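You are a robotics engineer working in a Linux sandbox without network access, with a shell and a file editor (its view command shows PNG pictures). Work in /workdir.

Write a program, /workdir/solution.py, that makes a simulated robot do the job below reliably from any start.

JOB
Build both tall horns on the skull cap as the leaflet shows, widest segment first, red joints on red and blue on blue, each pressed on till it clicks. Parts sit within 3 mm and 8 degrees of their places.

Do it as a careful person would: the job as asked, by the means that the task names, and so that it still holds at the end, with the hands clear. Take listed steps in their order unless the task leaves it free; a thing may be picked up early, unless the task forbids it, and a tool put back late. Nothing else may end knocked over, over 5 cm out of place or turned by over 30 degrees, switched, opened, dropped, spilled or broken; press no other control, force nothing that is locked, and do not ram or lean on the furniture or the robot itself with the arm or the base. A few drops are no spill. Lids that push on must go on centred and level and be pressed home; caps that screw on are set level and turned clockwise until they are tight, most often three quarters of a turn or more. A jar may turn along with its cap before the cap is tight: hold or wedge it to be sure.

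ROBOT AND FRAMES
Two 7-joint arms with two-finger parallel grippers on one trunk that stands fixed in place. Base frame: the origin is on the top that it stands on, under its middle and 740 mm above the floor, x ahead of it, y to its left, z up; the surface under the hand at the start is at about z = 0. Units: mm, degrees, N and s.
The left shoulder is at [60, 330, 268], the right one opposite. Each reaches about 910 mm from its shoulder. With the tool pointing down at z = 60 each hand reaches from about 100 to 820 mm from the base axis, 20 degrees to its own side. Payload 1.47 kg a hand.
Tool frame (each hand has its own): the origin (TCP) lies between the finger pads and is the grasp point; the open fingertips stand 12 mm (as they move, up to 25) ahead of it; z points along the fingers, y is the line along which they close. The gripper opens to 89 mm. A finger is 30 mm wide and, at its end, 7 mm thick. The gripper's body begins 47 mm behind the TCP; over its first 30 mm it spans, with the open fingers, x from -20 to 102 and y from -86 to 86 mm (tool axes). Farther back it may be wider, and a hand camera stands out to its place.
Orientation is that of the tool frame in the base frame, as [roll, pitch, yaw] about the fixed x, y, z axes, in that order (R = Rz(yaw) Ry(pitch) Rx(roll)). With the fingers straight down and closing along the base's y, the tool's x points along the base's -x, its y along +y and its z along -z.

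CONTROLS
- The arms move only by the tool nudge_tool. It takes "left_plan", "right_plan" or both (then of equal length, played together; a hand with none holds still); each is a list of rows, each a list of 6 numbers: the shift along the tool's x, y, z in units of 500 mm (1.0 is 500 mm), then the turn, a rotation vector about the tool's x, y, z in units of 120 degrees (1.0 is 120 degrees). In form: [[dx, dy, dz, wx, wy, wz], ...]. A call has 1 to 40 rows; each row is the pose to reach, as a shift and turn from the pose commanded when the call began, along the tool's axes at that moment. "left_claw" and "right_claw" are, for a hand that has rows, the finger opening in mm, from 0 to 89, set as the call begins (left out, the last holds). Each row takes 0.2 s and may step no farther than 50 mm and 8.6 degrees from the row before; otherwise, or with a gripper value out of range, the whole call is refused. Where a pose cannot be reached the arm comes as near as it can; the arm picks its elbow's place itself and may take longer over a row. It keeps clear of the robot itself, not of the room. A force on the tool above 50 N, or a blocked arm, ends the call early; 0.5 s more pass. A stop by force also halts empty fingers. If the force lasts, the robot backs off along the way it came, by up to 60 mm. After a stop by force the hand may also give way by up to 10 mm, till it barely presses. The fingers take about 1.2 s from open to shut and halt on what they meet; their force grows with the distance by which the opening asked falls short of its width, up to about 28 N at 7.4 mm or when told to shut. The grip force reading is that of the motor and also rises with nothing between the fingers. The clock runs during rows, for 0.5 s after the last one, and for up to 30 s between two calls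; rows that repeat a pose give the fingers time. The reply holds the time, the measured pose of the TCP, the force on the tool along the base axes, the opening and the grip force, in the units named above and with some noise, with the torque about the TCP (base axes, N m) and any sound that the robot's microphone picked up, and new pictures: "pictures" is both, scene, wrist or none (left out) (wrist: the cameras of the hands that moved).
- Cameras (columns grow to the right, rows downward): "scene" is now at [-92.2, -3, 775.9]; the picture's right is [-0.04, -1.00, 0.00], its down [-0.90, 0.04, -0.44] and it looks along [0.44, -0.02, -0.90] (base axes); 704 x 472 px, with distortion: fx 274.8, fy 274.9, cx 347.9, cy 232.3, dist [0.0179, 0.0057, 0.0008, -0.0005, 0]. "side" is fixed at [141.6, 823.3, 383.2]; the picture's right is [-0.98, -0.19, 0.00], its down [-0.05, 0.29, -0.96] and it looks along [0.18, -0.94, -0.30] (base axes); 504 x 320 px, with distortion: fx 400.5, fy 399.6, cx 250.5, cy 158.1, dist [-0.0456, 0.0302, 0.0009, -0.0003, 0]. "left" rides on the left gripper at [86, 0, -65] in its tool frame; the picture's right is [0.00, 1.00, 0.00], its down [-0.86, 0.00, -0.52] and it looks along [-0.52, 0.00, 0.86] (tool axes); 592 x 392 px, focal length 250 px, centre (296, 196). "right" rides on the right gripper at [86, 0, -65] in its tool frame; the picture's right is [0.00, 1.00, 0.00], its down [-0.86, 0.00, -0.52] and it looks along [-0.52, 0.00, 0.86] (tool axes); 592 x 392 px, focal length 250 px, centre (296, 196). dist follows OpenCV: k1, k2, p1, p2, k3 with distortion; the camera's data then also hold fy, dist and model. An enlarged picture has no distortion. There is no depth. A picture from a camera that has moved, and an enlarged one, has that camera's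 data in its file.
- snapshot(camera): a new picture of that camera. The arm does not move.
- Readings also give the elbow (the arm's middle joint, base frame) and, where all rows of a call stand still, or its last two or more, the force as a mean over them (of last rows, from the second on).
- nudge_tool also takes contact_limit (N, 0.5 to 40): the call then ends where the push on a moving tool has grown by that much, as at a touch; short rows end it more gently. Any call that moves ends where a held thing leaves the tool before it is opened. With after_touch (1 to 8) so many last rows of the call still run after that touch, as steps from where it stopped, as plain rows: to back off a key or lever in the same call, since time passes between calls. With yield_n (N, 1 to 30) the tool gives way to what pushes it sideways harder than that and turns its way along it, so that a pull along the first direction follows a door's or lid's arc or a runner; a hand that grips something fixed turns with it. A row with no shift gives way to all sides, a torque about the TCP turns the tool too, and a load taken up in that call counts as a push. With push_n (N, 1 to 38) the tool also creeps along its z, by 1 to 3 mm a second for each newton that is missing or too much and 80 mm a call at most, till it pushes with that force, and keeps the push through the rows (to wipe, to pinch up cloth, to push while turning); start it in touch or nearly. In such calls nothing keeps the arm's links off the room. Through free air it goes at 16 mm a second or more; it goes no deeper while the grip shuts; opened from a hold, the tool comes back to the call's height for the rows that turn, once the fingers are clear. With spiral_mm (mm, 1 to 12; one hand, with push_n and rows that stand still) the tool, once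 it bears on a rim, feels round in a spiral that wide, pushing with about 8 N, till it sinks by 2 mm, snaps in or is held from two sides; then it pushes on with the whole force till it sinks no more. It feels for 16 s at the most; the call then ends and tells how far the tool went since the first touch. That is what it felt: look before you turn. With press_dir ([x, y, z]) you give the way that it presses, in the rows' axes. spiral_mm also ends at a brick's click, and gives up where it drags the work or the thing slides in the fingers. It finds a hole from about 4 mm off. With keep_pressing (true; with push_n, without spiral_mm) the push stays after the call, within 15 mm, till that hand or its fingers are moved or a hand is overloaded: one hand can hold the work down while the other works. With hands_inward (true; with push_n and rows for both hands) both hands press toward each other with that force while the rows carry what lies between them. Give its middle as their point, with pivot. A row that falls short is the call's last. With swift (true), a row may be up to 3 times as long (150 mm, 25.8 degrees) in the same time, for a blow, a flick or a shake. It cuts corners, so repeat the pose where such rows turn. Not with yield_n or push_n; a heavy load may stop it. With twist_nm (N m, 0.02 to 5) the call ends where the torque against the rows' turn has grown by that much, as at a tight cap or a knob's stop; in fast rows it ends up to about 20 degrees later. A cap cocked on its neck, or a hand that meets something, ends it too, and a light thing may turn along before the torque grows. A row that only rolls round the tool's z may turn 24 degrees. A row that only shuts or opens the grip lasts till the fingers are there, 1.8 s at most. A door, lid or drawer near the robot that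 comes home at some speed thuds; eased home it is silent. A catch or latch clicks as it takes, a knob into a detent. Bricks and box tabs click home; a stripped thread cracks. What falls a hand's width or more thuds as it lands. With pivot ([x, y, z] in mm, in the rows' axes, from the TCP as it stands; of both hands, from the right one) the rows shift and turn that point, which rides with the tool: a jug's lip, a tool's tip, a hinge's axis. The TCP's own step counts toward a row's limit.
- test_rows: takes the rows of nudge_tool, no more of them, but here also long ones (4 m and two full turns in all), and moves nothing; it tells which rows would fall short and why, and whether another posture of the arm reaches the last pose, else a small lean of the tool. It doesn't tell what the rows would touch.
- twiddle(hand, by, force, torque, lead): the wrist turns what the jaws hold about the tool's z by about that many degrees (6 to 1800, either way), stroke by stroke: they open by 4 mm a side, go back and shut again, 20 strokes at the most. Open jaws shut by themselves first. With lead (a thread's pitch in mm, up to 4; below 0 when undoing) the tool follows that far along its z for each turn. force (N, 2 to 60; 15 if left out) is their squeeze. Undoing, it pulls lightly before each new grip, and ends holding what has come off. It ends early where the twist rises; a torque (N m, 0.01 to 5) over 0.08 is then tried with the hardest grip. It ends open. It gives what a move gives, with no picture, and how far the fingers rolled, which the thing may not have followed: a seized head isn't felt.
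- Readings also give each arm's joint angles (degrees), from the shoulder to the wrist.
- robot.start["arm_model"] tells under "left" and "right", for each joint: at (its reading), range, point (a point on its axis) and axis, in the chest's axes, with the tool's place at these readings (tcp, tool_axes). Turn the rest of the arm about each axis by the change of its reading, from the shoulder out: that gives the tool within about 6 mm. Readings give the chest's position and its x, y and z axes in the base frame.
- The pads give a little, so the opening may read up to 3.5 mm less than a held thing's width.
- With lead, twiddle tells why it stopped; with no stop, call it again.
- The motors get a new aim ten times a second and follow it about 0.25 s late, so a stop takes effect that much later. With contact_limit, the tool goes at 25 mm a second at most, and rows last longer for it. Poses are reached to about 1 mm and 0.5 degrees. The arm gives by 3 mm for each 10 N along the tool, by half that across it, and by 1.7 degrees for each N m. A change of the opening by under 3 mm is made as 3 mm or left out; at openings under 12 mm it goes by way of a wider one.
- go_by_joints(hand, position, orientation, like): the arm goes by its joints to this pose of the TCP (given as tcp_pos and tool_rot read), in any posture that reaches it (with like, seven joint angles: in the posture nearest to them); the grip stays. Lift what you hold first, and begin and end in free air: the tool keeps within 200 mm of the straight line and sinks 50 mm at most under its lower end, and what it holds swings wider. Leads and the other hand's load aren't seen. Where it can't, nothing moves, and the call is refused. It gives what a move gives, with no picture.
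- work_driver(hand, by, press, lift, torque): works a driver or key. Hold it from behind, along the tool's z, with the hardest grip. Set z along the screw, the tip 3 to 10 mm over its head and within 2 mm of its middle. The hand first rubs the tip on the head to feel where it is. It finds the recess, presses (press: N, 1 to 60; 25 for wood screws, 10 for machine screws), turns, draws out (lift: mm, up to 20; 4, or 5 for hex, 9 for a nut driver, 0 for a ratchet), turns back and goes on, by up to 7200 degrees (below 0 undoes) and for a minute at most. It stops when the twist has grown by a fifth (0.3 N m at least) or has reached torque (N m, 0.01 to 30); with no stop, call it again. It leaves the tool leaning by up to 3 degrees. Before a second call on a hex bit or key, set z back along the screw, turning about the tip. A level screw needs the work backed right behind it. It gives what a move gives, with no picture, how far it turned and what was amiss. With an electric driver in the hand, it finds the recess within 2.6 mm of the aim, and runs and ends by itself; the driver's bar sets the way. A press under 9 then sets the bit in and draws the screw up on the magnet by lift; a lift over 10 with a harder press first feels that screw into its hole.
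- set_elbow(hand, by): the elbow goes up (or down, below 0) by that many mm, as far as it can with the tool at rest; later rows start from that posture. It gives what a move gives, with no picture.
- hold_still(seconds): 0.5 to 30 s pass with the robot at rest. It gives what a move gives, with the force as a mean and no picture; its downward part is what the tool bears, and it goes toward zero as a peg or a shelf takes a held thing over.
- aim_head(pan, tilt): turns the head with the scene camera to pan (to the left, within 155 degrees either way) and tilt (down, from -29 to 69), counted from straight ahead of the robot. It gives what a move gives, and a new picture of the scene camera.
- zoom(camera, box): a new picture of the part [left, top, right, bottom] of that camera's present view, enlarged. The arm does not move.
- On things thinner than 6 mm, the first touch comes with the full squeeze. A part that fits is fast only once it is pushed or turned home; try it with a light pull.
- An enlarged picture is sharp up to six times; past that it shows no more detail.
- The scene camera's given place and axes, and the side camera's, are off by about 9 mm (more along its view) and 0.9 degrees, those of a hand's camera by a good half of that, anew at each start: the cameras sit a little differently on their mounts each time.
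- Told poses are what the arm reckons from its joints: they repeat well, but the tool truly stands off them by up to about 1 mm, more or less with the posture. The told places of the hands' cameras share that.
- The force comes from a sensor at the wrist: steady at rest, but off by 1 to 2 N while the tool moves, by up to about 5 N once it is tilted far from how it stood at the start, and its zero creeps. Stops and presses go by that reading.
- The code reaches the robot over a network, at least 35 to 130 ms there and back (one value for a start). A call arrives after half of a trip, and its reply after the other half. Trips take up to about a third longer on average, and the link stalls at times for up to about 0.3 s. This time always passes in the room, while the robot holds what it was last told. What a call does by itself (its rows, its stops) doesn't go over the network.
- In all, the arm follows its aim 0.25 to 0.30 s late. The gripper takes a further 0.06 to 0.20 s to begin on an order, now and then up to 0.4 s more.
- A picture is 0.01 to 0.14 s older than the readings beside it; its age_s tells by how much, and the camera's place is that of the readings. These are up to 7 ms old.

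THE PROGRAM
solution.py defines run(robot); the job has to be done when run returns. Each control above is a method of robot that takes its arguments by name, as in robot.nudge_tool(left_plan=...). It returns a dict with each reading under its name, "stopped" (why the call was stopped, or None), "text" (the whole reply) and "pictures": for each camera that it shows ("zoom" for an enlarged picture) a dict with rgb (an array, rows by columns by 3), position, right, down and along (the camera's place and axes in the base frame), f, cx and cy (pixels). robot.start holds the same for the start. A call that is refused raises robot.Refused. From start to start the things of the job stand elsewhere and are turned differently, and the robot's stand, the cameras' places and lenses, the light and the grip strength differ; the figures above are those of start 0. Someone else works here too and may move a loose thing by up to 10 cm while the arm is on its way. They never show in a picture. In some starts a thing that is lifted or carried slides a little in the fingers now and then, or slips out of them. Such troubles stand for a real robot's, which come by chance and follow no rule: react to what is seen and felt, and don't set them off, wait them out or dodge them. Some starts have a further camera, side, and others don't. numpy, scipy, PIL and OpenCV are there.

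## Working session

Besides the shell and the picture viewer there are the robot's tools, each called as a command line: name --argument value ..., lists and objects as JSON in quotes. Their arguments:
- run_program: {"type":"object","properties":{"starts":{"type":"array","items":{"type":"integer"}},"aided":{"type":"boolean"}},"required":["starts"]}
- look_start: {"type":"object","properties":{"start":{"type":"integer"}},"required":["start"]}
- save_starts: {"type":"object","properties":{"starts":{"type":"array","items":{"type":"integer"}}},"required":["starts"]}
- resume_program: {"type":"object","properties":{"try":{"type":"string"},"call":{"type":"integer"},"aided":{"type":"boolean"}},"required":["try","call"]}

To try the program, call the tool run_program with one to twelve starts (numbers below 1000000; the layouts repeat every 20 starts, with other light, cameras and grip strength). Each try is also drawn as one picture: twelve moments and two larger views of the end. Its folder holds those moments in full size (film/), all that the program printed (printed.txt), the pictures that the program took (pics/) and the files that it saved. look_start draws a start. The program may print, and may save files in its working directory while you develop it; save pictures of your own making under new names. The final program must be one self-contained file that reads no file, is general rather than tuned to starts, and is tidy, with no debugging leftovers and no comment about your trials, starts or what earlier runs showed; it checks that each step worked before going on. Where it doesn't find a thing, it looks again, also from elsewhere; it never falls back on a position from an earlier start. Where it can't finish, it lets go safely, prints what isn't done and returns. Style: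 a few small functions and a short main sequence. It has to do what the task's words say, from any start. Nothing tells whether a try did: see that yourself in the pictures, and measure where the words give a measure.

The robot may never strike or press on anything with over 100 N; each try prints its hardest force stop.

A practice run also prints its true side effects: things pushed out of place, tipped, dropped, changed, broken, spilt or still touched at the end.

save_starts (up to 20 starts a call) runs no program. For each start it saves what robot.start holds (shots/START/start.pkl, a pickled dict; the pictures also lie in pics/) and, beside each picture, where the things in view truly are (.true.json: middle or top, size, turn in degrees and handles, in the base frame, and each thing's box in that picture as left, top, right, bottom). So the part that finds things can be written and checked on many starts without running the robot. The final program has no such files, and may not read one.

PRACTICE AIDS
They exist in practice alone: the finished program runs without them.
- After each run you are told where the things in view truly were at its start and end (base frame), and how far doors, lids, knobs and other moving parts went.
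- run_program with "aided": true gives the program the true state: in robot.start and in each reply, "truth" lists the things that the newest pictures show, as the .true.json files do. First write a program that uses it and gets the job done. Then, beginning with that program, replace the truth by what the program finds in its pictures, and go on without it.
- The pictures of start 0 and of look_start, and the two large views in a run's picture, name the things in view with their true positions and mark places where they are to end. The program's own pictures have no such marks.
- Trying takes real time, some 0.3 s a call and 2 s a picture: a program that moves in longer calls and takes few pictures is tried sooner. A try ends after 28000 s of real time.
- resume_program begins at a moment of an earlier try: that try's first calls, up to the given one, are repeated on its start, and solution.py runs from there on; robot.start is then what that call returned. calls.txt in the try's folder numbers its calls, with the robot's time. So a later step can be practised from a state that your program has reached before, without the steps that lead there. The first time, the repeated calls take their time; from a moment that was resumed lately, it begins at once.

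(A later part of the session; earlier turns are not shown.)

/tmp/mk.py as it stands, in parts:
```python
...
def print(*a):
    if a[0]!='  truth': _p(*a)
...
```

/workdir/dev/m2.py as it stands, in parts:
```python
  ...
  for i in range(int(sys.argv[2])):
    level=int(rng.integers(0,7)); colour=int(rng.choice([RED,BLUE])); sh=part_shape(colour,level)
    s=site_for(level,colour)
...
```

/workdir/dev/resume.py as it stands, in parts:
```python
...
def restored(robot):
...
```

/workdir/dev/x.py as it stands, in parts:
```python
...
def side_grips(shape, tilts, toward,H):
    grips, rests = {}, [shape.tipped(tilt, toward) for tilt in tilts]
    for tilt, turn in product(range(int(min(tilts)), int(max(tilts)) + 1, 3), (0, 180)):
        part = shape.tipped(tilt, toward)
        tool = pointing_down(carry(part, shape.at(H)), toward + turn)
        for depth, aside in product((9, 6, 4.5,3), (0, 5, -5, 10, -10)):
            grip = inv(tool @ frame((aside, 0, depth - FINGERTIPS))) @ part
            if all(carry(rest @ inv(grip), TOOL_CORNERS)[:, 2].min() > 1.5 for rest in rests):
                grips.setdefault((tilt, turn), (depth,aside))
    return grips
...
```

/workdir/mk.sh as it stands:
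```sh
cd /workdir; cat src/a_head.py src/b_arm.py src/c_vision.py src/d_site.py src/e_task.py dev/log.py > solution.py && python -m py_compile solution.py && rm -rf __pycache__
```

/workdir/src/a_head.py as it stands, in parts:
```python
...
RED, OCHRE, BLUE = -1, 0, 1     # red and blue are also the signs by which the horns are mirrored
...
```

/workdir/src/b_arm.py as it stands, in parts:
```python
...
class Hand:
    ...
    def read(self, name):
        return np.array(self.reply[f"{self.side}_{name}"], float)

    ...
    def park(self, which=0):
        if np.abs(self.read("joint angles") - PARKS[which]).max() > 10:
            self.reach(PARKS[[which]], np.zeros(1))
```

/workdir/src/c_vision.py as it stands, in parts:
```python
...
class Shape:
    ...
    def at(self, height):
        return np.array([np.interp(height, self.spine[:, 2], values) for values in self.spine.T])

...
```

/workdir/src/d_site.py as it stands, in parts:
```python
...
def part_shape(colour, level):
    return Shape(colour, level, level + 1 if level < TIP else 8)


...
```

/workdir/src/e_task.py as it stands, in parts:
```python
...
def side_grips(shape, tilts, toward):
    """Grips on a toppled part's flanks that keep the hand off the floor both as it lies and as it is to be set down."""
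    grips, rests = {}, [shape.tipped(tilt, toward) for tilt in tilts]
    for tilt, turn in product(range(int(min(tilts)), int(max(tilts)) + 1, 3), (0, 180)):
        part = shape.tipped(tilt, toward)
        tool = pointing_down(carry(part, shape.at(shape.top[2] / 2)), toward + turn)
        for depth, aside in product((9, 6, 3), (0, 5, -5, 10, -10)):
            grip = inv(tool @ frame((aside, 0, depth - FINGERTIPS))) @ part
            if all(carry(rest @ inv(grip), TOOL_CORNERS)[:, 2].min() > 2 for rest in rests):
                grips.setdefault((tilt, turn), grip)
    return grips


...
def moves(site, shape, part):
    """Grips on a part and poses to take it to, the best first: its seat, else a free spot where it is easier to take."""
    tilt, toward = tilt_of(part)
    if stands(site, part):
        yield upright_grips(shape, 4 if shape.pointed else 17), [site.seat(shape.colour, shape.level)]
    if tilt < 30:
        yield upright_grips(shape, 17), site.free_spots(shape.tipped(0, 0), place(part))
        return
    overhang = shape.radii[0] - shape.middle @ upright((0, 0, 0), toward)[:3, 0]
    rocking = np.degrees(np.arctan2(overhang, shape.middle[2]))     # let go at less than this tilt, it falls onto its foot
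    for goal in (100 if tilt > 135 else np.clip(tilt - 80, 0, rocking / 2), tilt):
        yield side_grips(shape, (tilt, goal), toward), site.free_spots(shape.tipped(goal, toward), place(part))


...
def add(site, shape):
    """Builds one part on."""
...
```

```bash
cd /workdir && python - <<'E'
s=open('src/e_task.py').read()
s=s.replace("shape.at(shape.top[2] / 2)), toward + turn)","shape.at(min(shape.top[2] / 2, 20))), toward + turn)")
s=s.replace("product((9, 6, 3), (0, 5, -5, 10, -10))","product((9, 6, 4.5, 3), (0, 5, -5, 10, -10))")
s=s.replace("TOOL_CORNERS)[:, 2].min() > 2 for","TOOL_CORNERS)[:, 2].min() > 1.5 for")
old=s[s.index("    for goal in (100 if"):s.index("        yield side_grips")]
s=s.replace(old,"""    for goal in (100, tilt) if tilt > 135 else (np.clip(tilt - 80, 0, 0.55 * rocking), 0.75 * rocking, tilt):
""")
open('src/e_task.py','w').write(s)
E
sh mk.sh; sed -i 's/level=int(rng.integers(0,7))/level=int(rng.choice(eval(sys.argv[3])))/' dev/m2.py
(timeout 550 python dev/m2.py 3 14 "[6]" > /tmp/m1.txt 2>&1 &) ; timeout 550 python dev/m2.py 4 14 "[6]"; sleep 20; cat /tmp/m1.txt; cat dev/t3.py; grep -n "^62[0-3] " runs/040_start4/log.txt | cut -c1-200; grep -n "^6[23][0-9] " runs/040_start7/log.txt | cut -c1-150; tail -12 runs/040_start7/notes.txt | cut -c1-200
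```

```text
L6 c1 at [ 394. -157.] tilt 75 head -81: [right slants 12/63 -> tilt 0 at [ 314. -186.] 4s]
L6 c1 at [ 350. -177.] tilt 120 head -166: [left slants 33/62 -> tilt 25 at [ 311. -269.] 1s]
L6 c-1 at [269. 230.] tilt 75 head -136: [left slants 39/36 -> tilt 0 at [316. 253.] 4s]
L6 c1 at [ 242. -343.] tilt 75 head 34: [right slants 18/57 -> tilt 0 at [ 314. -264.] 3s]
L6 c1 at [ 326. -338.] tilt 75 head -60: [right slants 12/63 -> tilt 0 at [ 314. -264.] 1s]
L6 c-1 at [274. 244.] tilt 120 head -60: [left slants 27/59 -> tilt 34 at [312. 163.] 3s]
L6 c-1 at [206. 250.] tilt 120 head -9: [left slants 36/59 -> tilt 25 at [311. 249.] 2s]
L6 c1 at [ 296. -196.] tilt 75 head 35: [right slants 42/33 -> tilt 0 at [ 314. -186.] 1s]
L6 c-1 at [269. 186.] tilt 75 head -171: [right slants 36/39 -> tilt 0 at [316. 247.] 3s]
L6 c-1 at [198. 237.] tilt 75 head 70: [right slants 12/63 -> tilt 0 at [314. 244.] 1s]
L6 c1 at [ 391. -326.] tilt 120 head 18: [right slants 1/1 -> tilt 120 at [ 302. -285.] 1s] [right slants 36/59 -> tilt 25 at [ 311. -269.] 2s]
L6 c-1 at [160. 332.] tilt 75 head 133: NOROOM 0s
L6 c-1 at [244. 213.] tilt 120 head 110: [right slants 27/68 -> tilt 25 at [311. 249.] 0s]
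L6 c1 at [ 275. -341.] tilt 120 head -155: [left slants 1/1 -> tilt 120 at [ 319. -205.] 1s] [right slants 15/71 -> tilt 34 at [ 307. -218.] 1s]
L6 c1 at [ 350. -262.] tilt 120 head -86: [right slants 27/59 -> tilt 34 at [ 312. -183.] 2s]
L6 c-1 at [270. 174.] tilt 120 head 24: [left slants 39/56 -> tilt 25 at [311. 201.] 2s]
L6 c-1 at [279. 230.] tilt 120 head -29: [left slants 36/59 -> tilt 25 at [311. 161.] 2s]
L6 c-1 at [389. 200.] tilt 75 head 173: [right slants 36/39 -> tilt 0 at [316. 247.] 3s]
L6 c1 at [ 150. -344.] tilt 120 head -13: NOROOM 0s
L6 c1 at [ 373. -263.] tilt 120 head 50: [right slants 1/1 -> tilt 120 at [ 326. -261.] 2s] [left slants 24/62 -> tilt 34 at [ 312. -267.] 1s]
L6 c-1 at [327. 219.] tilt 120 head 153: [right slants 30/65 -> tilt 25 at [311. 249.] 0s]
L6 c1 at [ 383. -184.] tilt 75 head -73: [right slants 21/54 -> tilt 0 at [ 314. -264.] 4s]
L6 c-1 at [331. 186.] tilt 75 head -121: [left slants 0/0 -> tilt 75 at [293. 200.] 1s] [left slants 18/57 -> tilt 0 at [314. 206.] 3s]
L6 c-1 at [321. 312.] tilt 75 head 94: [left slants 12/63 -> tilt 0 at [314. 244.] 2s]
L6 c1 at [ 176. -318.] tilt 75 head -158: NOROOM 0s
L6 c1 at [ 187. -287.] tilt 120 head -15: [right slants 36/59 -> tilt 25 at [ 311. -269.] 2s]
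L6 c1 at [ 290. -224.] tilt 120 head 101: [right slants 1/1 -> tilt 120 at [ 293. -220.] 1s] [right slants 21/65 -> tilt 34 at [ 307. -218.] 3s]
L6 c1 at [ 195. -297.] tilt 120 head 151: NOROOM 0s
def run(robot):
    site=restored(robot)
    for colour in (RED,BLUE):
        note("PART",6,colour)
        site.tried.clear()
        try: add(site,part_shape(colour,6))
        except Trouble as t: print("TROUBLE",t)
    site.park()
836:620 go_by_joints {'hand': 'left', 'position': [287.9, 88.4, 324.8], 'like': [36.9, -29.2, 7.6, 128.1, 3.7, 80.6, 72.0], 'orientation': [179.7, -0.2, 29.1]} -> 859.4 [313.9, 257.9, 190.6] [-167.7, 
837:621 go_by_joints {'hand': 'left', 'position': [287.9, 88.4, 324.8], 'like': [44.6, -28.9, 1.7, 128.2, 0.7, 80.4, 75.0], 'orientation': [179.7, -0.2, 29.1]} -> 861.1 [288.0, 87.8, 324.9] [179.9, -0
838:622 nudge_tool {'left_plan': [0.2, -0.6, 0.1, -0.2, -0.1, -0.1, 4]} -> 862.5 [288.5, 89.3, 324.6] [179.4, 0.0, 29.1] F [-0.1, 0.1, -0.3] M [0.0, -0.02, 0.01] w 0.0 q [42, -29, 3, 128, 2, 80, 74] [
840:623 go_by_joints {'hand': 'left', 'position': [358.8, 330.0, 437.0], 'like': [0.0, -30.0, 0.0, 110.0, 0.0, 100.0, -90.0], 'orientation': [180.0, 0.0, -90.0]} -> 866.6 [358.6, 329.9, 436.7] [-179.8
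846:620 nudge_tool {'left_plan': [0.9, 0.8, -5.7, 0.0, 0.0, 0.0, 3]} -> 822.2 [340.6, -11.4, 249.7] [179.3, 0.0, 30.1] F [-0.1, -0.7, 0.4] M [0.01, 0.
848:621 nudge_tool {'left_plan': [-0.2, 0.0, 3.0, 0.0, 0.0, 0.0, 5]} -> 823.8 [341.0, -11.6, 249.7] [179.3, -0.1, 30.0] F [-1.3, 0.9, 5.8] M [0.06, 0.
849:622 nudge_tool {'left_plan': [-0.2, -0.4, 1.8, 0.0, 0.0, 0.0, 4]} -> 825.2 [340.8, -11.3, 249.6] [179.1, -0.1, 30.1] F [-0.5, 0.4, 7.0] M [0.05, 0
850:623 nudge_tool {'left_plan': [-0.1, -0.2, 1.8, 0.0, 0.0, 0.0, 4]} -> 826.6 [341.0, -11.3, 249.5] [179.0, -0.1, 30.1] F [-1.0, 1.2, 10.3] M [0.06, 
851:624 nudge_tool {'left_plan': [-0.1, -0.4, 1.8, 0.0, 0.0, 0.0, 4]} -> 828.0 [341.1, -11.3, 249.0] [179.0, -0.2, 30.1] F [-2.0, 2.1, 13.1] M [0.09, 
852:625 nudge_tool {'left_plan': [-0.2, -0.7, 1.8, 0.0, 0.0, 0.0, 4]} -> 829.4 [340.9, -11.3, 248.6] [178.9, -0.2, 30.1] F [-1.5, 2.7, 15.0] M [0.09, 
853:626 nudge_tool {'left_plan': [-0.1, -0.7, 1.8, 0.0, 0.0, 0.0, 4]} -> 830.8 [341.1, -10.8, 248.0] [178.8, -0.2, 30.1] F [-1.1, 1.5, 16.3] M [0.09, 
854:627 nudge_tool {'left_plan': [-0.1, -0.5, 1.8, 0.0, 0.0, 0.0, 4]} -> 832.2 [340.6, -10.7, 244.3] [178.8, -0.2, 30.1] F [0.0, 1.2, 14.5] M [-0.03, 
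855:628 nudge_tool {'left_plan': [1.4, 2.2, -8.4, 0.0, 0.0, 0.0, 4]} -> 833.6 [339.7, -10.9, 244.6] [179.2, 0.0, 30.1] F [0.2, -2.6, 0.2] M [-0.1, 0.0
857:629 nudge_tool {'left_plan': [0.0, 0.0, 0.0, 0.0, 0.0, 0.0, 5], 'left_claw': 36.53702714150624} -> 836.0 [340.9, -9.8, 244.5] [179.2, 0.0, 30.1] F
858:630 nudge_tool {'left_plan': [0.0, 0.0, -80.0, -0.0, -0.0, -0.0, 7]} -> 838.1 [339.9, -8.9, 324.5] [179.2, 0.0, 30.1] F [0.4, -0.1, -0.2] M [0.01,
859:631 zoom {'camera': 'left', 'box': [209, 124, 396, 249]}
862:632 go_by_joints {'hand': 'left', 'position': [358.8, 330.0, 437.0], 'like': [0.0, -30.0, 0.0, 110.0, 0.0, 100.0, -90.0], 'orientation': [180.0, 0
863:633 zoom {'camera': 'scene', 'box': [118, 153, 370, 311]}
864:634 zoom {'camera': 'scene', 'box': [324, 153, 576, 310]}
865:635 nudge_tool {'right_plan': [0.0, 0.0, 0.0, 0.0, 0.0, 0.0, 5], 'right_claw': 89.0} -> 844.9 [358.7, -330.2, 436.9] [180.0, 0.0, 90.0] F [-0.6, 0
866:636 go_by_joints {'hand': 'right', 'position': [247.3, -361.4, 136.2], 'like': [-8.9, -60.5, -0.7, 175.6, -0.6, 64.9, -99.0], 'orientation': [180.
867:637 nudge_tool {'right_plan': [0.2, 0.6, -0.4, -0.1, 0.0, 0.0, 4]} -> 848.4 [248.2, -361.7, 136.5] [180.0, 0.1, 90.0] F [-0.2, 0.5, -0.2] M [-0.08
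868:638 zoom {'camera': 'right', 'box': [185, 0, 417, 135]}
871:639 go_by_joints {'hand': 'right', 'position': [358.8, -330.0, 437.0], 'like': [0.0, -30.0, 0.0, 110.0, 0.0, 100.0, -90.0], 'orientation': [180.0,
[654] locate [ 247.5 -281.5   36.2] 16.81 13.01 [ 246.4 -280.6    9. ] -92.98 0.53 
[654] TROUBLE no hand has room there 
[657] follow [-0.  0.  0.] -0.00 
[662] locate [ 247.4 -281.4   36.2] 17.05 13.02 [ 246.6 -280.3    9. ] -93.53 0.53 
[662] TROUBLE no hand has room there 
[665] follow [-0.  0.  0.] -0.00 
[670] locate [ 247.4 -281.5   36.2] 16.85 13.04 [ 246.3 -280.6    9. ] -93.17 0.52 
[670] TROUBLE no hand has room there 
[673] follow [-0.  0.  0.] -0.00 
[678] locate [ 247.4 -281.4   36.2] 16.83 13.03 [ 246.6 -280.6    9. ] -92.77 0.53 
[678] TROUBLE no hand has room there 
[681] follow [-0.  0.  0.] -0.00 
```

```bash
cd /workdir && sed -i 's/range(int(min(tilts)), int(max(tilts)) + 1, 3)/range(int(min(tilts)) - 30, int(max(tilts)) + 31, 3)/' src/e_task.py && cat > dev/rest.py <<'E'
def run(robot):
    site=restored(robot)
    todo=[(c,l) for l in range(7) for c in (RED,BLUE) if l>=site.built[c]][:COUNT]
    for c,l in todo:
        try: add(site,part_shape(c,l))
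        except Trouble as t: print("TROUBLE",t); break
    site.park()
COUNT=14
E
python dev/resume.py 040_start4 623 6 6 dev/rest.py; ls runs/040_start4; sed -n '620,626p' runs/040_start4/calls.txt | cut -c1-120; sed -n '630,634p' runs/040_start7/calls.txt | cut -c1-120
```

```text
calls.txt
data.pkl
film
film.png
log.txt
notes.txt
pics
printed.txt
solution.py
620 859.4 s go_by_joints
621 861.1 s go_by_joints
622 862.5 s nudge_tool
623 866.6 s go_by_joints
624 866.7 s zoom
625 866.9 s zoom
626 870.0 s nudge_tool
630 838.1 s nudge_tool
631 838.1 s zoom
632 842.2 s go_by_joints
633 842.2 s zoom
634 842.3 s zoom
```

resume_program --try "040_start4" --call 623 --aided true

```text
start 4: the program ran to its end; ended at 1018 s after 88 calls; force stops 0; side effects: th red6 is still touched; picture: runs/050_start4/film.png
truly, at the start (base frame, mm): red-jointed horn segment middle [365.0, 230.0, 27.0], turned -81.0 degrees; red-jointed horn segment middle [274.0, 281.0, 27.0], turned -62.0 degrees; red-jointed horn segment middle [194.0, 164.0, 27.0], turned -71.0 degrees; red-jointed horn segment middle [363.0, 320.0, 26.0], turned -109.0 degrees; red-jointed horn segment middle [195.0, 254.0, 26.0], turned -104.0 degrees; red-jointed horn segment middle [361.0, 144.0, 26.0], turned -64.0 degrees; red-jointed horn tip middle [283.0, 183.0, 36.0], turned -125.0 degrees; blue-jointed horn segment middle [275.0, -300.0, 27.0], turned -67.0 degrees; blue-jointed horn segment middle [361.0, -161.0, 27.0], turned -69.0 degrees; blue-jointed horn segment middle [361.0, -339.0, 27.0], turned -92.0 degrees; blue-jointed horn segment middle [278.0, -210.0, 26.0], turned -104.0 degrees; blue-jointed horn segment middle [366.0, -255.0, 26.0], turned -105.0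 degrees; blue-jointed horn segment middle [194.0, -274.0, 26.0], turned -107.0 degrees; blue-jointed horn tip middle [200.0, -181.0, 36.0], turned -94.0 degrees; tall horn leaflet middle [546.0, 111.0, 133.0], turned -93.0 degrees; skull cap middle [260.0, -10.0, 37.0], turned -90.0 degrees
truly, at the end (base frame, mm): red-jointed horn segment middle [261.0, 36.0, 73.0], turned -90.0 degrees; red-jointed horn segment middle [262.0, 39.0, 100.0], turned -88.0 degrees; red-jointed horn segment middle [265.0, 46.0, 127.0], turned -91.0 degrees; red-jointed horn segment middle [269.0, 57.0, 153.0], turned -90.0 degrees; red-jointed horn segment middle [275.0, 70.0, 180.0], turned -89.0 degrees; red-jointed horn segment middle [282.0, 80.0, 207.0], turned -90.0 degrees; red-jointed horn tip middle [357.0, 325.0, 423.0], turned 167.0 degrees; blue-jointed horn segment middle [261.0, -57.0, 73.0], turned -91.0 degrees; blue-jointed horn segment middle [262.0, -60.0, 100.0], turned -91.0 degrees; blue-jointed horn segment middle [265.0, -67.0, 127.0], turned -90.0 degrees; blue-jointed horn segment middle [269.0, -78.0, 153.0], turned -90.0 degrees; blue-jointed horn segment middle [275.0, -91.0, 180.0], turned -90.0 degrees; blue-jointed horn segment middle [282.0, -101.0, 207.0], turned -89.0 degrees; blue-jointed horn tip middle [201.0, -182.0, 36.0], turned -94.0 degrees; bath lid middle [296.0, 500.0, 42.0], turned -90.0 degrees
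red tip: the fingers meet something; beginning anew
red tip: the left arm finds no clear way; beginning anew
red tip: the left hand has no room there; beginning anew
red tip: the left hand has no room there; beginning anew
red tip: the left hand has no room there; beginning anew
red tip: the left hand has no room there; beginning anew
red tip: the left hand has no room there; beginning anew
red tip: the left hand has no room there; beginning anew
red tip: the left hand has no room there; beginning anew
TROUBLE it could not be brought to its place
calls 83 clock 1018.3
```

```bash
cd /workdir && cut -c1-230 runs/050_start4/notes.txt | head -40; grep -v "^   #" runs/050_start4/log.txt | head -52 | cut -c1-330
```

```text
[1] PART 6 -1 
[7] locate [ 371.9  253.1   36.2] [ 362.3  267.5   20. ] 67.77 [ 76.  -79.2] 0.42 [ 27.3] | true [387.0, 260.0, 22.0] yaw err -2.2 tilt 77 z [-4.0, 47.0]
[7] way left (75, 0) [ 326.7  255.6   19.9] [ 76.  -79.2] 
[11] pick left high [ 362.6  267.5   20.1] 67.97 [ 76.6 -78.2] 0.48 0.48 | true [387.0, 260.0, 22.0] yaw err -2.0 tilt 77 z [-4.0, 47.0]
[13] pick left close [ 362.5  267.7   20.7] 68.19 [ 77.4 -76.9] 0.46 0.47 | true [387.0, 260.0, 22.0] yaw err -1.8 tilt 77 z [-4.0, 47.0]
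[16] pick left between the fingers [ 362.3  267.8   21. ] 68.60 [ 78.2 -75.8] 0.42 0.50 | true [387.0, 260.0, 22.0] yaw err -1.4 tilt 77 z [-4.0, 47.0]
[19]   in hand [ 0.3  0.   0.2] [ 0.4 -1.6 -0.4] 0.28 | true [387.0, 260.0, 102.0] yaw err 0.9 tilt 77 z [76.0, 127.0]
[19]   in hand [ 1.9  2.4 -1.2] [ 0.4 -4.4 -2.7] 0.38 | true [387.0, 260.0, 102.0] yaw err -2.4 tilt 77 z [76.0, 127.0]
[22]   in hand [-0.2  0.1 -0.6] [ 0.   0.2  0. ] 0.39 | true [299.0, 249.0, 100.0] yaw err -1.5 tilt 75 z [74.0, 126.0]
[22]   in hand [ 0.4 -2.4  1.1] [ 0.7  0.6 -1. ] 0.43 | true [299.0, 249.0, 100.0] yaw err -1.4 tilt 75 z [74.0, 126.0]
[24] set down [-0.1  2.4 -0.2] 
[35] locate [ 296.   242.1   36.2] [ 326.3  255.2   20.2] -80.86 [ 73. -64.] 0.57 [ 32.9] | true [300.0, 249.0, 22.0] yaw err 0.1 tilt 76 z [-4.0, 47.0]
[35] way left (66, 180) [ 312.9  244.5    9.2] [   0. -180.] 
[39] pick left high [ 325.6  254.8   20.8] -81.16 [ 76.2 -65. ] 0.53 0.55 | true [300.0, 249.0, 22.0] yaw err -0.2 tilt 76 z [-4.0, 47.0]
[41] pick left close [ 326.   255.    20.5] -80.21 [ 78.6 -65.2] 0.42 0.50 | true [300.0, 249.0, 22.0] yaw err 0.8 tilt 76 z [-4.0, 47.0]
[43] TROUBLE the fingers meet something 
[48] sighted 0.53 
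[52] joint [-1.1  1.1  0. ] [-0.  -0.  -0.1] 0.44 
[57] joint [ 1.4 -2.9 -0. ] [ 0.  -0.  -0.1] 0.53 
[57] follow [ 1.3 -0.7  0. ] -0.39 
[63] locate [ 296.   242.2   36.2] [ 326.2  255.5   19.9] -81.61 [ 73.5 -62.9] 0.44 [ 29.5] | true [300.0, 249.0, 22.0] yaw err -0.6 tilt 76 z [-4.0, 47.0]
[63] way left (66, 180) [ 312.9  244.5    9.2] [   0. -180.] 
[67] pick left high [ 325.8  255.    20.5] -80.88 [ 76.3 -63.8] 0.49 0.50 | true [300.0, 249.0, 22.0] yaw err 0.1 tilt 76 z [-4.0, 47.0]
[69] pick left close [ 325.8  255.1   20.7] -80.10 [ 78.7 -64.6] 0.48 0.52 | true [300.0, 249.0, 22.0] yaw err 0.9 tilt 76 z [-4.0, 47.0]
[72] pick left between the fingers [ 326.5  255.3   20. ] -79.69 [ 79.7 -64.4] 0.41 0.52 | true [300.0, 249.0, 22.0] yaw err 1.3 tilt 76 z [-4.0, 47.0]
[75]   in hand [ 0.4  0.1  0.2] [-0.1  0.2  0.1] 0.44 | true [299.0, 249.0, 102.0] yaw err 1.5 tilt 76 z [76.0, 127.0]
[75]   in hand [ 0.8 -1.  -0.5] [-2.  -0.7  0.3] 0.60 | true [299.0, 249.0, 102.0] yaw err 0.6 tilt 76 z [76.0, 127.0]
[75] TROUBLE the left arm finds no clear way 
[76] TROUBLE the left hand has no room there 
[77] TROUBLE the left hand has no room there 
[78] TROUBLE the left hand has no room there 
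[79] TROUBLE the left hand has no room there 
[80] TROUBLE the left hand has no room there 
[81] TROUBLE the left hand has no room there 
[82] TROUBLE the left hand has no room there 
1 aim_head {'pan': 0, 'tilt': 64} -> 867.7 [359.2, -329.7, 437.0] [180.0, 0.1, 89.9] F [0.2, 0.3, 0.1] M [-0.06, 0.05, 0.02] w 42.9 q [-1, -30, 1, 110, 0, 100, -90] []
2 zoom {'camera': 'scene', 'box': [161, 168, 365, 295]}
3 zoom {'camera': 'scene', 'box': [328, 168, 532, 295]}
4 nudge_tool {'left_plan': [0.0, 0.0, 0.0, 0.0, 0.0, 0.0, 5], 'left_claw': 89.0} -> 871.1 [358.7, 330.1, 437.1] [-179.9, -0.1, -90.0] F [0.0, -0.2, -0.1] M [0.04, 0.0, 0.01] w 88.8 q [-1, -30, 0, 110, 0, 100, -90] []
5 go_by_joints {'hand': 'left', 'position': [371.9, 253.1, 116.2], 'like': [1.0, -19.1, 13.4, 155.9, 6.4, 42.9, 144.0], 'orientation': [180.0, 0.0, 135.0]} -> 876.5 [372.2, 253.4, 116.0] [-179.8, 0.1, 135.0] F [0.0, 0.1, -0.3] M [0.01, -0.02, 0.02] w 88.8 q [-1, -19, 15, 156, 8, 43, 143] []
6 nudge_tool {'left_plan': [-0.1, -0.4, -0.2, -0.2, 0.1, -0.0, 4]} -> 877.9 [371.3, 252.9, 115.9] [179.9, -0.3, 134.9] F [0.0, 0.2, -0.3] M [-0.01, -0.01, 0.02] w 88.8 q [-1, -19, 16, 156, 7, 43, 144] []
7 zoom {'camera': 'left', 'box': [188, 126, 400, 268]}
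8 nudge_tool {'left_plan': [0.0, 0.0, 0.0, 0.0, 0.0, 0.0, 5], 'left_claw': 36.53702714150624} -> 887.5 [371.3, 253.0, 115.9] [179.9, -0.3, 134.9] F [0.0, 0.1, -0.1] M [0.0, -0.02, 0.02] w 37.4 q [-1, -19, 16, 156, 7, 43, 144] []
9 go_by_joints {'hand': 'left', 'position': [384.8, 262.4, 115.7], 'like': [-11.0, -16.9, 23.4, 153.0, 9.4, 43.9, 165.0], 'orientation': [180.0, -1.0, 160.4]} -> 888.8 [385.2, 262.5, 115.8] [-179.9, -1.1, 160.6] F [-0.2, 0.2, -0.2] M [-0.01, -0.05, 0.02] w 36.6 q [-11, -17, 24, 153, 10, 44, 165] []
10 nudge_tool {'left_plan': [0.3, -0.2, 0.1, -0.1, -0.1, 0.2, 4]} -> 890.2 [385.0, 262.4, 115.7] [-179.9, -1.0, 160.5] F [-0.1, 0.1, -0.3] M [0.0, -0.03, 0.02] w 36.6 q [-11, -17, 24, 153, 10, 44, 165] []
11 zoom {'camera': 'left', 'box': [216, 141, 369, 242]}
12 nudge_tool {'left_plan': [-0.6, 1.0, 50.2, 0.9, 0.6, 0.0, 4]} -> 891.9 [384.8, 263.3, 65.4] [-179.2, -1.5, 160.0] F [0.0, 0.1, -0.3] M [0.0, 0.0, 0.03] w 36.6 q [-13, -8, 25, 155, 7, 34, 166] []
13 zoom {'camera': 'left', 'box': [194, 168, 389, 298]}
14 nudge_tool {'left_plan': [-0.6, 1.3, -0.3, 1.5, 0.9, -0.5, 3]} -> 893.5 [385.9, 264.3, 65.3] [-177.6, -2.3, 160.6] F [0.0, 0.0, -0.2] M [0.01, -0.01, 0.01] w 36.6 q [-13, -7, 24, 154, 8, 35, 165] []
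15 nudge_tool {'contact_limit': 6, 'left_plan': [0.1, 0.1, 29.7, -0.1, 0.1, 0.1, 16]} -> 897.4 [384.3, 264.4, 36.3] [-177.6, -2.3, 160.6] F [-0.3, 0.0, -0.1] M [0.02, -0.05, 0.02] w 36.6 q [-13, -1, 24, 155, 5, 28, 167] []
16 zoom {'camera': 'left', 'box': [173, 192, 406, 347]}
17 nudge_tool {'left_plan': [0.0, 0.0, 0.0, 0.0, 0.0, 0.0, 5], 'left_claw': 0.0} -> 899.8 [384.4, 264.4, 36.4] [-177.6, -2.3, 160.6] F [-0.1, 0.1, 0.1] M [0.0, -0.02, 0.02] w 20.0 q [-13, -1, 24, 155, 5, 28, 167] []
18 nudge_tool {'left_plan': [3.2, -3.3, -79.9, 0.0, 0.0, 0.0, 5]} -> 901.5 [384.4, 263.1, 116.2] [-177.6, -2.3, 160.6] F [-0.3, 0.0, -0.4] M [0.01, -0.05, 0.02] w 20.0 q [-12, -16, 23, 152, 11, 46, 163] []
19 zoom {'camera': 'left', 'box': [175, 191, 407, 346]}
20 go_by_joints {'hand': 'left', 'position': [304.4, 249.7, 114.4], 'like': [3.3, -36.9, 15.9, 168.7, 15.7, 46.5, 21.0], 'orientation': [177.5, -0.5, 15.5]} -> 905.4 [304.9, 249.5, 114.6] [177.7, -0.6, 15.6] F [0.0, 0.2, -0.4] M [-0.01, -0.01, 0.02] w 20.0 q [4, -37, 16, 169, 15, 46, 22] []
21 nudge_tool {'left_plan': [-0.4, -0.4, 0.2, -0.2, -0.1, 0.1, 4]} -> 906.9 [304.0, 249.9, 114.5] [177.2, -0.5, 15.7] F [0.1, 0.2, -0.3] M [-0.01, 0.0, 0.02] w 20.0 q [4, -37, 15, 169, 16, 46, 21] []
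22 zoom {'camera': 'left', 'box': [172, 190, 409, 348]}
23 nudge_tool {'left_plan': [-0.7, -2.7, 60.0, 0.3, -0.1, 0.4, 5]} -> 908.7 [302.9, 249.9, 54.2] [177.3, -0.3, 15.2] F [0.0, 0.2, -0.2] M [-0.01, -0.01, 0.03] w 20.0 q [4, -23, 17, 173, 18, 29, 20] []
24 nudge_tool {'contact_limit': 3, 'left_plan': [0.7, -0.8, 29.7, 0.2, 0.1, -0.1, 16]} -> 911.6 [304.7, 249.4, 36.7] [177.8, -0.4, 15.2] F [-0.3, 0.2, -0.1] M [-0.03, -0.06, 0.02] w 20.0 q [4, -17, 18, 172, 17, 23, 20] ["stopped in row 11 (left hand): the force on the tool changed by as much as was asked; the commanded pose now 
25 nudge_tool {'left_plan': [0.0, 0.0, 0.0, 0.0, 0.0, 0.0, 5], 'left_claw': 36.53702714150624} -> 913.7 [304.7, 249.4, 36.6] [177.8, -0.4, 15.2] F [-0.3, 0.2, -0.3] M [-0.01, -0.05, 0.03] w 36.6 q [4, -17, 18, 172, 17, 23, 20] []
26 nudge_tool {'left_plan': [-0.0, 0.0, -80.0, -0.0, -0.0, 0.0, 7]} -> 915.7 [302.9, 252.6, 116.9] [177.8, -0.4, 15.2] F [-0.3, 0.3, -0.2] M [-0.02, -0.06, 0.02] w 36.6 q [4, -38, 15, 169, 15, 48, 21] []
27 go_by_joints {'hand': 'left', 'position': [358.8, 330.0, 437.0], 'like': [0.0, -30.0, 0.0, 110.0, 0.0, 100.0, -90.0], 'orientation': [180.0, 0.0, -90.0]} -> 918.8 [358.7, 330.6, 437.2] [-180.0, -0.1, -90.2] F [-0.3, 0.1, -0.5] M [0.0, -0.05, 0.03] w 36.6 q [-1, -30, 0, 110, 0, 100, -91] []
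28 zoom {'camera': 'scene', 'box': [161, 168, 365, 295]}
29 zoom {'camera': 'scene', 'box': [328, 168, 532, 295]}
30 zoom {'camera': 'scene', 'box': [161, 168, 365, 295]}
31 zoom {'camera': 'scene', 'box': [328, 168, 532, 295]}
32 nudge_tool {'left_plan': [0.0, 0.0, 0.0, 0.0, 0.0, 0.0, 5], 'left_claw': 89.0} -> 922.7 [358.7, 330.3, 437.3] [180.0, -0.1, -90.1] F [-0.2, 0.2, -0.3] M [-0.02, -0.04, 0.03] w 88.8 q [-1, -30, 0, 110, 0, 100, -90] []
33 go_by_joints {'hand': 'left', 'position': [296.0, 242.1, 116.2], 'like': [8.1, -36.8, 14.1, 168.1, 11.2, 48.5, -78.0], 'orientation': [-180.0, 0.0, -90.0]} -> 924.6 [295.7, 242.1, 115.9] [179.9, 0.0, -89.9] F [0.1, 0.2, 0.0] M [-0.02, 0.01, 0.03] w 88.8 q [9, -37, 13, 168, 10, 48, -77] []
34 nudge_tool {'left_plan': [-0.0, -0.3, -0.3, 0.1, -0.0, 0.1, 4]} -> 926.1 [296.0, 242.1, 116.2] [179.9, 0.0, -89.9] F [0.0, 0.2, -0.2] M [-0.01, -0.01, 0.02] w 88.8 q [9, -37, 13, 168, 10, 48, -77] []
35 zoom {'camera': 'left', 'box': [187, 125, 400, 267]}
36 nudge_tool {'left_plan': [0.0, 0.0, 0.0, 0.0, 0.0, 0.0, 5], 'left_claw': 36.53702714150624} -> 934.1 [296.3, 242.2, 116.3] [179.9, 0.0, -89.9] F [-0.2, -0.1, -0.3] M [0.03, -0.04, 0.03] w 36.6 q [9, -36, 13, 168, 10, 48, -77] []
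37 go_by_joints {'hand': 'left', 'position': [294.4, 244.6, 117.2], 'like': [6.5, -44.8, 21.2, 173.0, 14.5, 45.2, -150.0], 'orientation': [180.0, 7.0, -162.8]} -> 936.3 [294.2, 244.5, 117.2] [-180.0, 7.0, -162.8] F [-0.2, 0.3, -0.5] M [-0.02, -0.05, 0.02] w 36.6 q [8, -44, 19, 173, 12, 45, -149] []
38 nudge_tool {'left_plan': [-0.2, 0.0, 0.0, -0.0, -0.0, -0.0, 4]} -> 938.0 [294.3, 244.7, 117.1] [-180.0, 7.0, -162.7] F [-0.3, 0.0, -0.4] M [0.02, -0.06, 0.02] w 36.6 q [8, -44, 19, 173, 12, 45, -148] []
39 zoom {'camera': 'left', 'box': [217, 122, 376, 227]}
40 nudge_tool {'left_plan': [3.1, 1.1, 55.1, 1.2, -3.2, 1.8, 4]} -> 939.6 [297.2, 247.0, 62.3] [-179.2, 10.4, -164.5] F [-0.3, 0.5, -0.2] M [-0.05, -0.06, 0.01] w 36.6 q [9, -32, 22, 179, 13, 23, -148] []
41 zoom {'camera': 'left', 'box': [191, 147, 402, 287]}
42 nudge_tool {'left_plan': [1.4, 0.2, 1.6, 0.3, -2.2, 0.0, 3]} -> 941.0 [296.9, 247.0, 60.2] [-178.6, 12.4, -164.4] F [-0.4, 0.2, -0.2] M [-0.02, -0.07, 0.02] w 36.6 q [9, -33, 23, 181, 13, 20, -146] []
43 nudge_tool {'contact_limit': 6, 'left_plan': [0.6, 0.2, 24.9, -0.3, -0.2, 0.1, 14]} -> 944.6 [301.1, 248.1, 36.5] [-179.1, 12.5, -164.5] F [0.3, 0.1, 0.5] M [0.01, -0.05, 0.01] w 36.6 q [5, -22, 24, 181, 5, 10, -141] ["stopped in row 14 (left hand): the force on the tool changed by as much as was asked; the commanded pose now
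44 nudge_tool {'left_plan': [-0.0, 0.0, -80.0, -0.0, 0.0, -0.0, 5]} -> 946.3 [283.6, 244.6, 114.4] [-179.0, 12.5, -164.5] F [-0.1, 0.4, -0.5] M [-0.04, -0.03, 0.0] w 36.6 q [13, -54, 21, 179, 13, 43, -147] []
45 go_by_joints {'hand': 'left', 'position': [262.5, 257.3, 167.9], 'like': [3.0, -45.3, 19.3, 161.3, 9.4, 70.9, -143.3], 'orientation': [171.1, -3.1, -155.2]} -> 948.4 [262.5, 257.4, 168.0] [171.1, -2.9, -155.2] F [-0.1, 0.2, -0.4] M [-0.01, -0.01, 0.03] w 36.6 q [5, -45, 18, 161, 8, 71, -142] []
46 go_by_joints {'hand': 'left', 'position': [358.8, 330.0, 437.0], 'like': [0.0, -30.0, 0.0, 110.0, 0.0, 100.0, -90.0], 'orientation': [180.0, 0.0, -90.0]} -> 950.2 [359.1, 330.7, 437.6] [-179.8, -0.2, -90.0] F [-0.2, 0.2, -0.2] M [-0.01, -0.04, 0.02] w 36.6 q [-1, -30, 0, 110, 0, 100, -90] []
47 zoom {'camera': 'scene', 'box': [161, 168, 365, 295]}
48 zoom {'camera': 'scene', 'box': [328, 168, 532, 295]}
49 nudge_tool {'left_plan': [0.0, 0.0, 0.0, 0.0, 0.0, 0.0, 5], 'left_claw': 89.0} -> 953.0 [359.0, 330.3, 437.1] [-179.9, -0.1, -90.1] F [-0.3, 0.1, -0.5] M [0.01, -0.05, 0.02] w 88.8 q [-1, -30, 1, 110, 0, 100, -91] []
50 go_by_joints {'hand': 'left', 'position': [289.1, 87.5, 297.2], 'like': [7.4, -34.1, 30.3, 131.7, 16.8, 79.1, 120.0], 'orientation': [180.0, 0.0, 90.0]} -> 958.0 [288.8, 87.8, 296.9] [179.9, -0.1, 90.1] F [0.0, 0.3, -0.1] M [-0.02, 0.0, 0.02] w 88.4 q [6, -34, 31, 132, 17, 79, 120] []
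51 nudge_tool {'left_plan': [-0.3, 0.3, -0.3, 0.1, -0.1, 0.1, 4]} -> 959.4 [289.0, 86.8, 297.0] [179.9, -0.1, 90.0] F [-0.1, 0.0, -0.2] M [0.01, 0.0, 0.02] w 88.8 q [6, -34, 31, 132, 17, 79, 120] []
52 zoom {'camera': 'left', 'box': [187, 124, 400, 266]}
```

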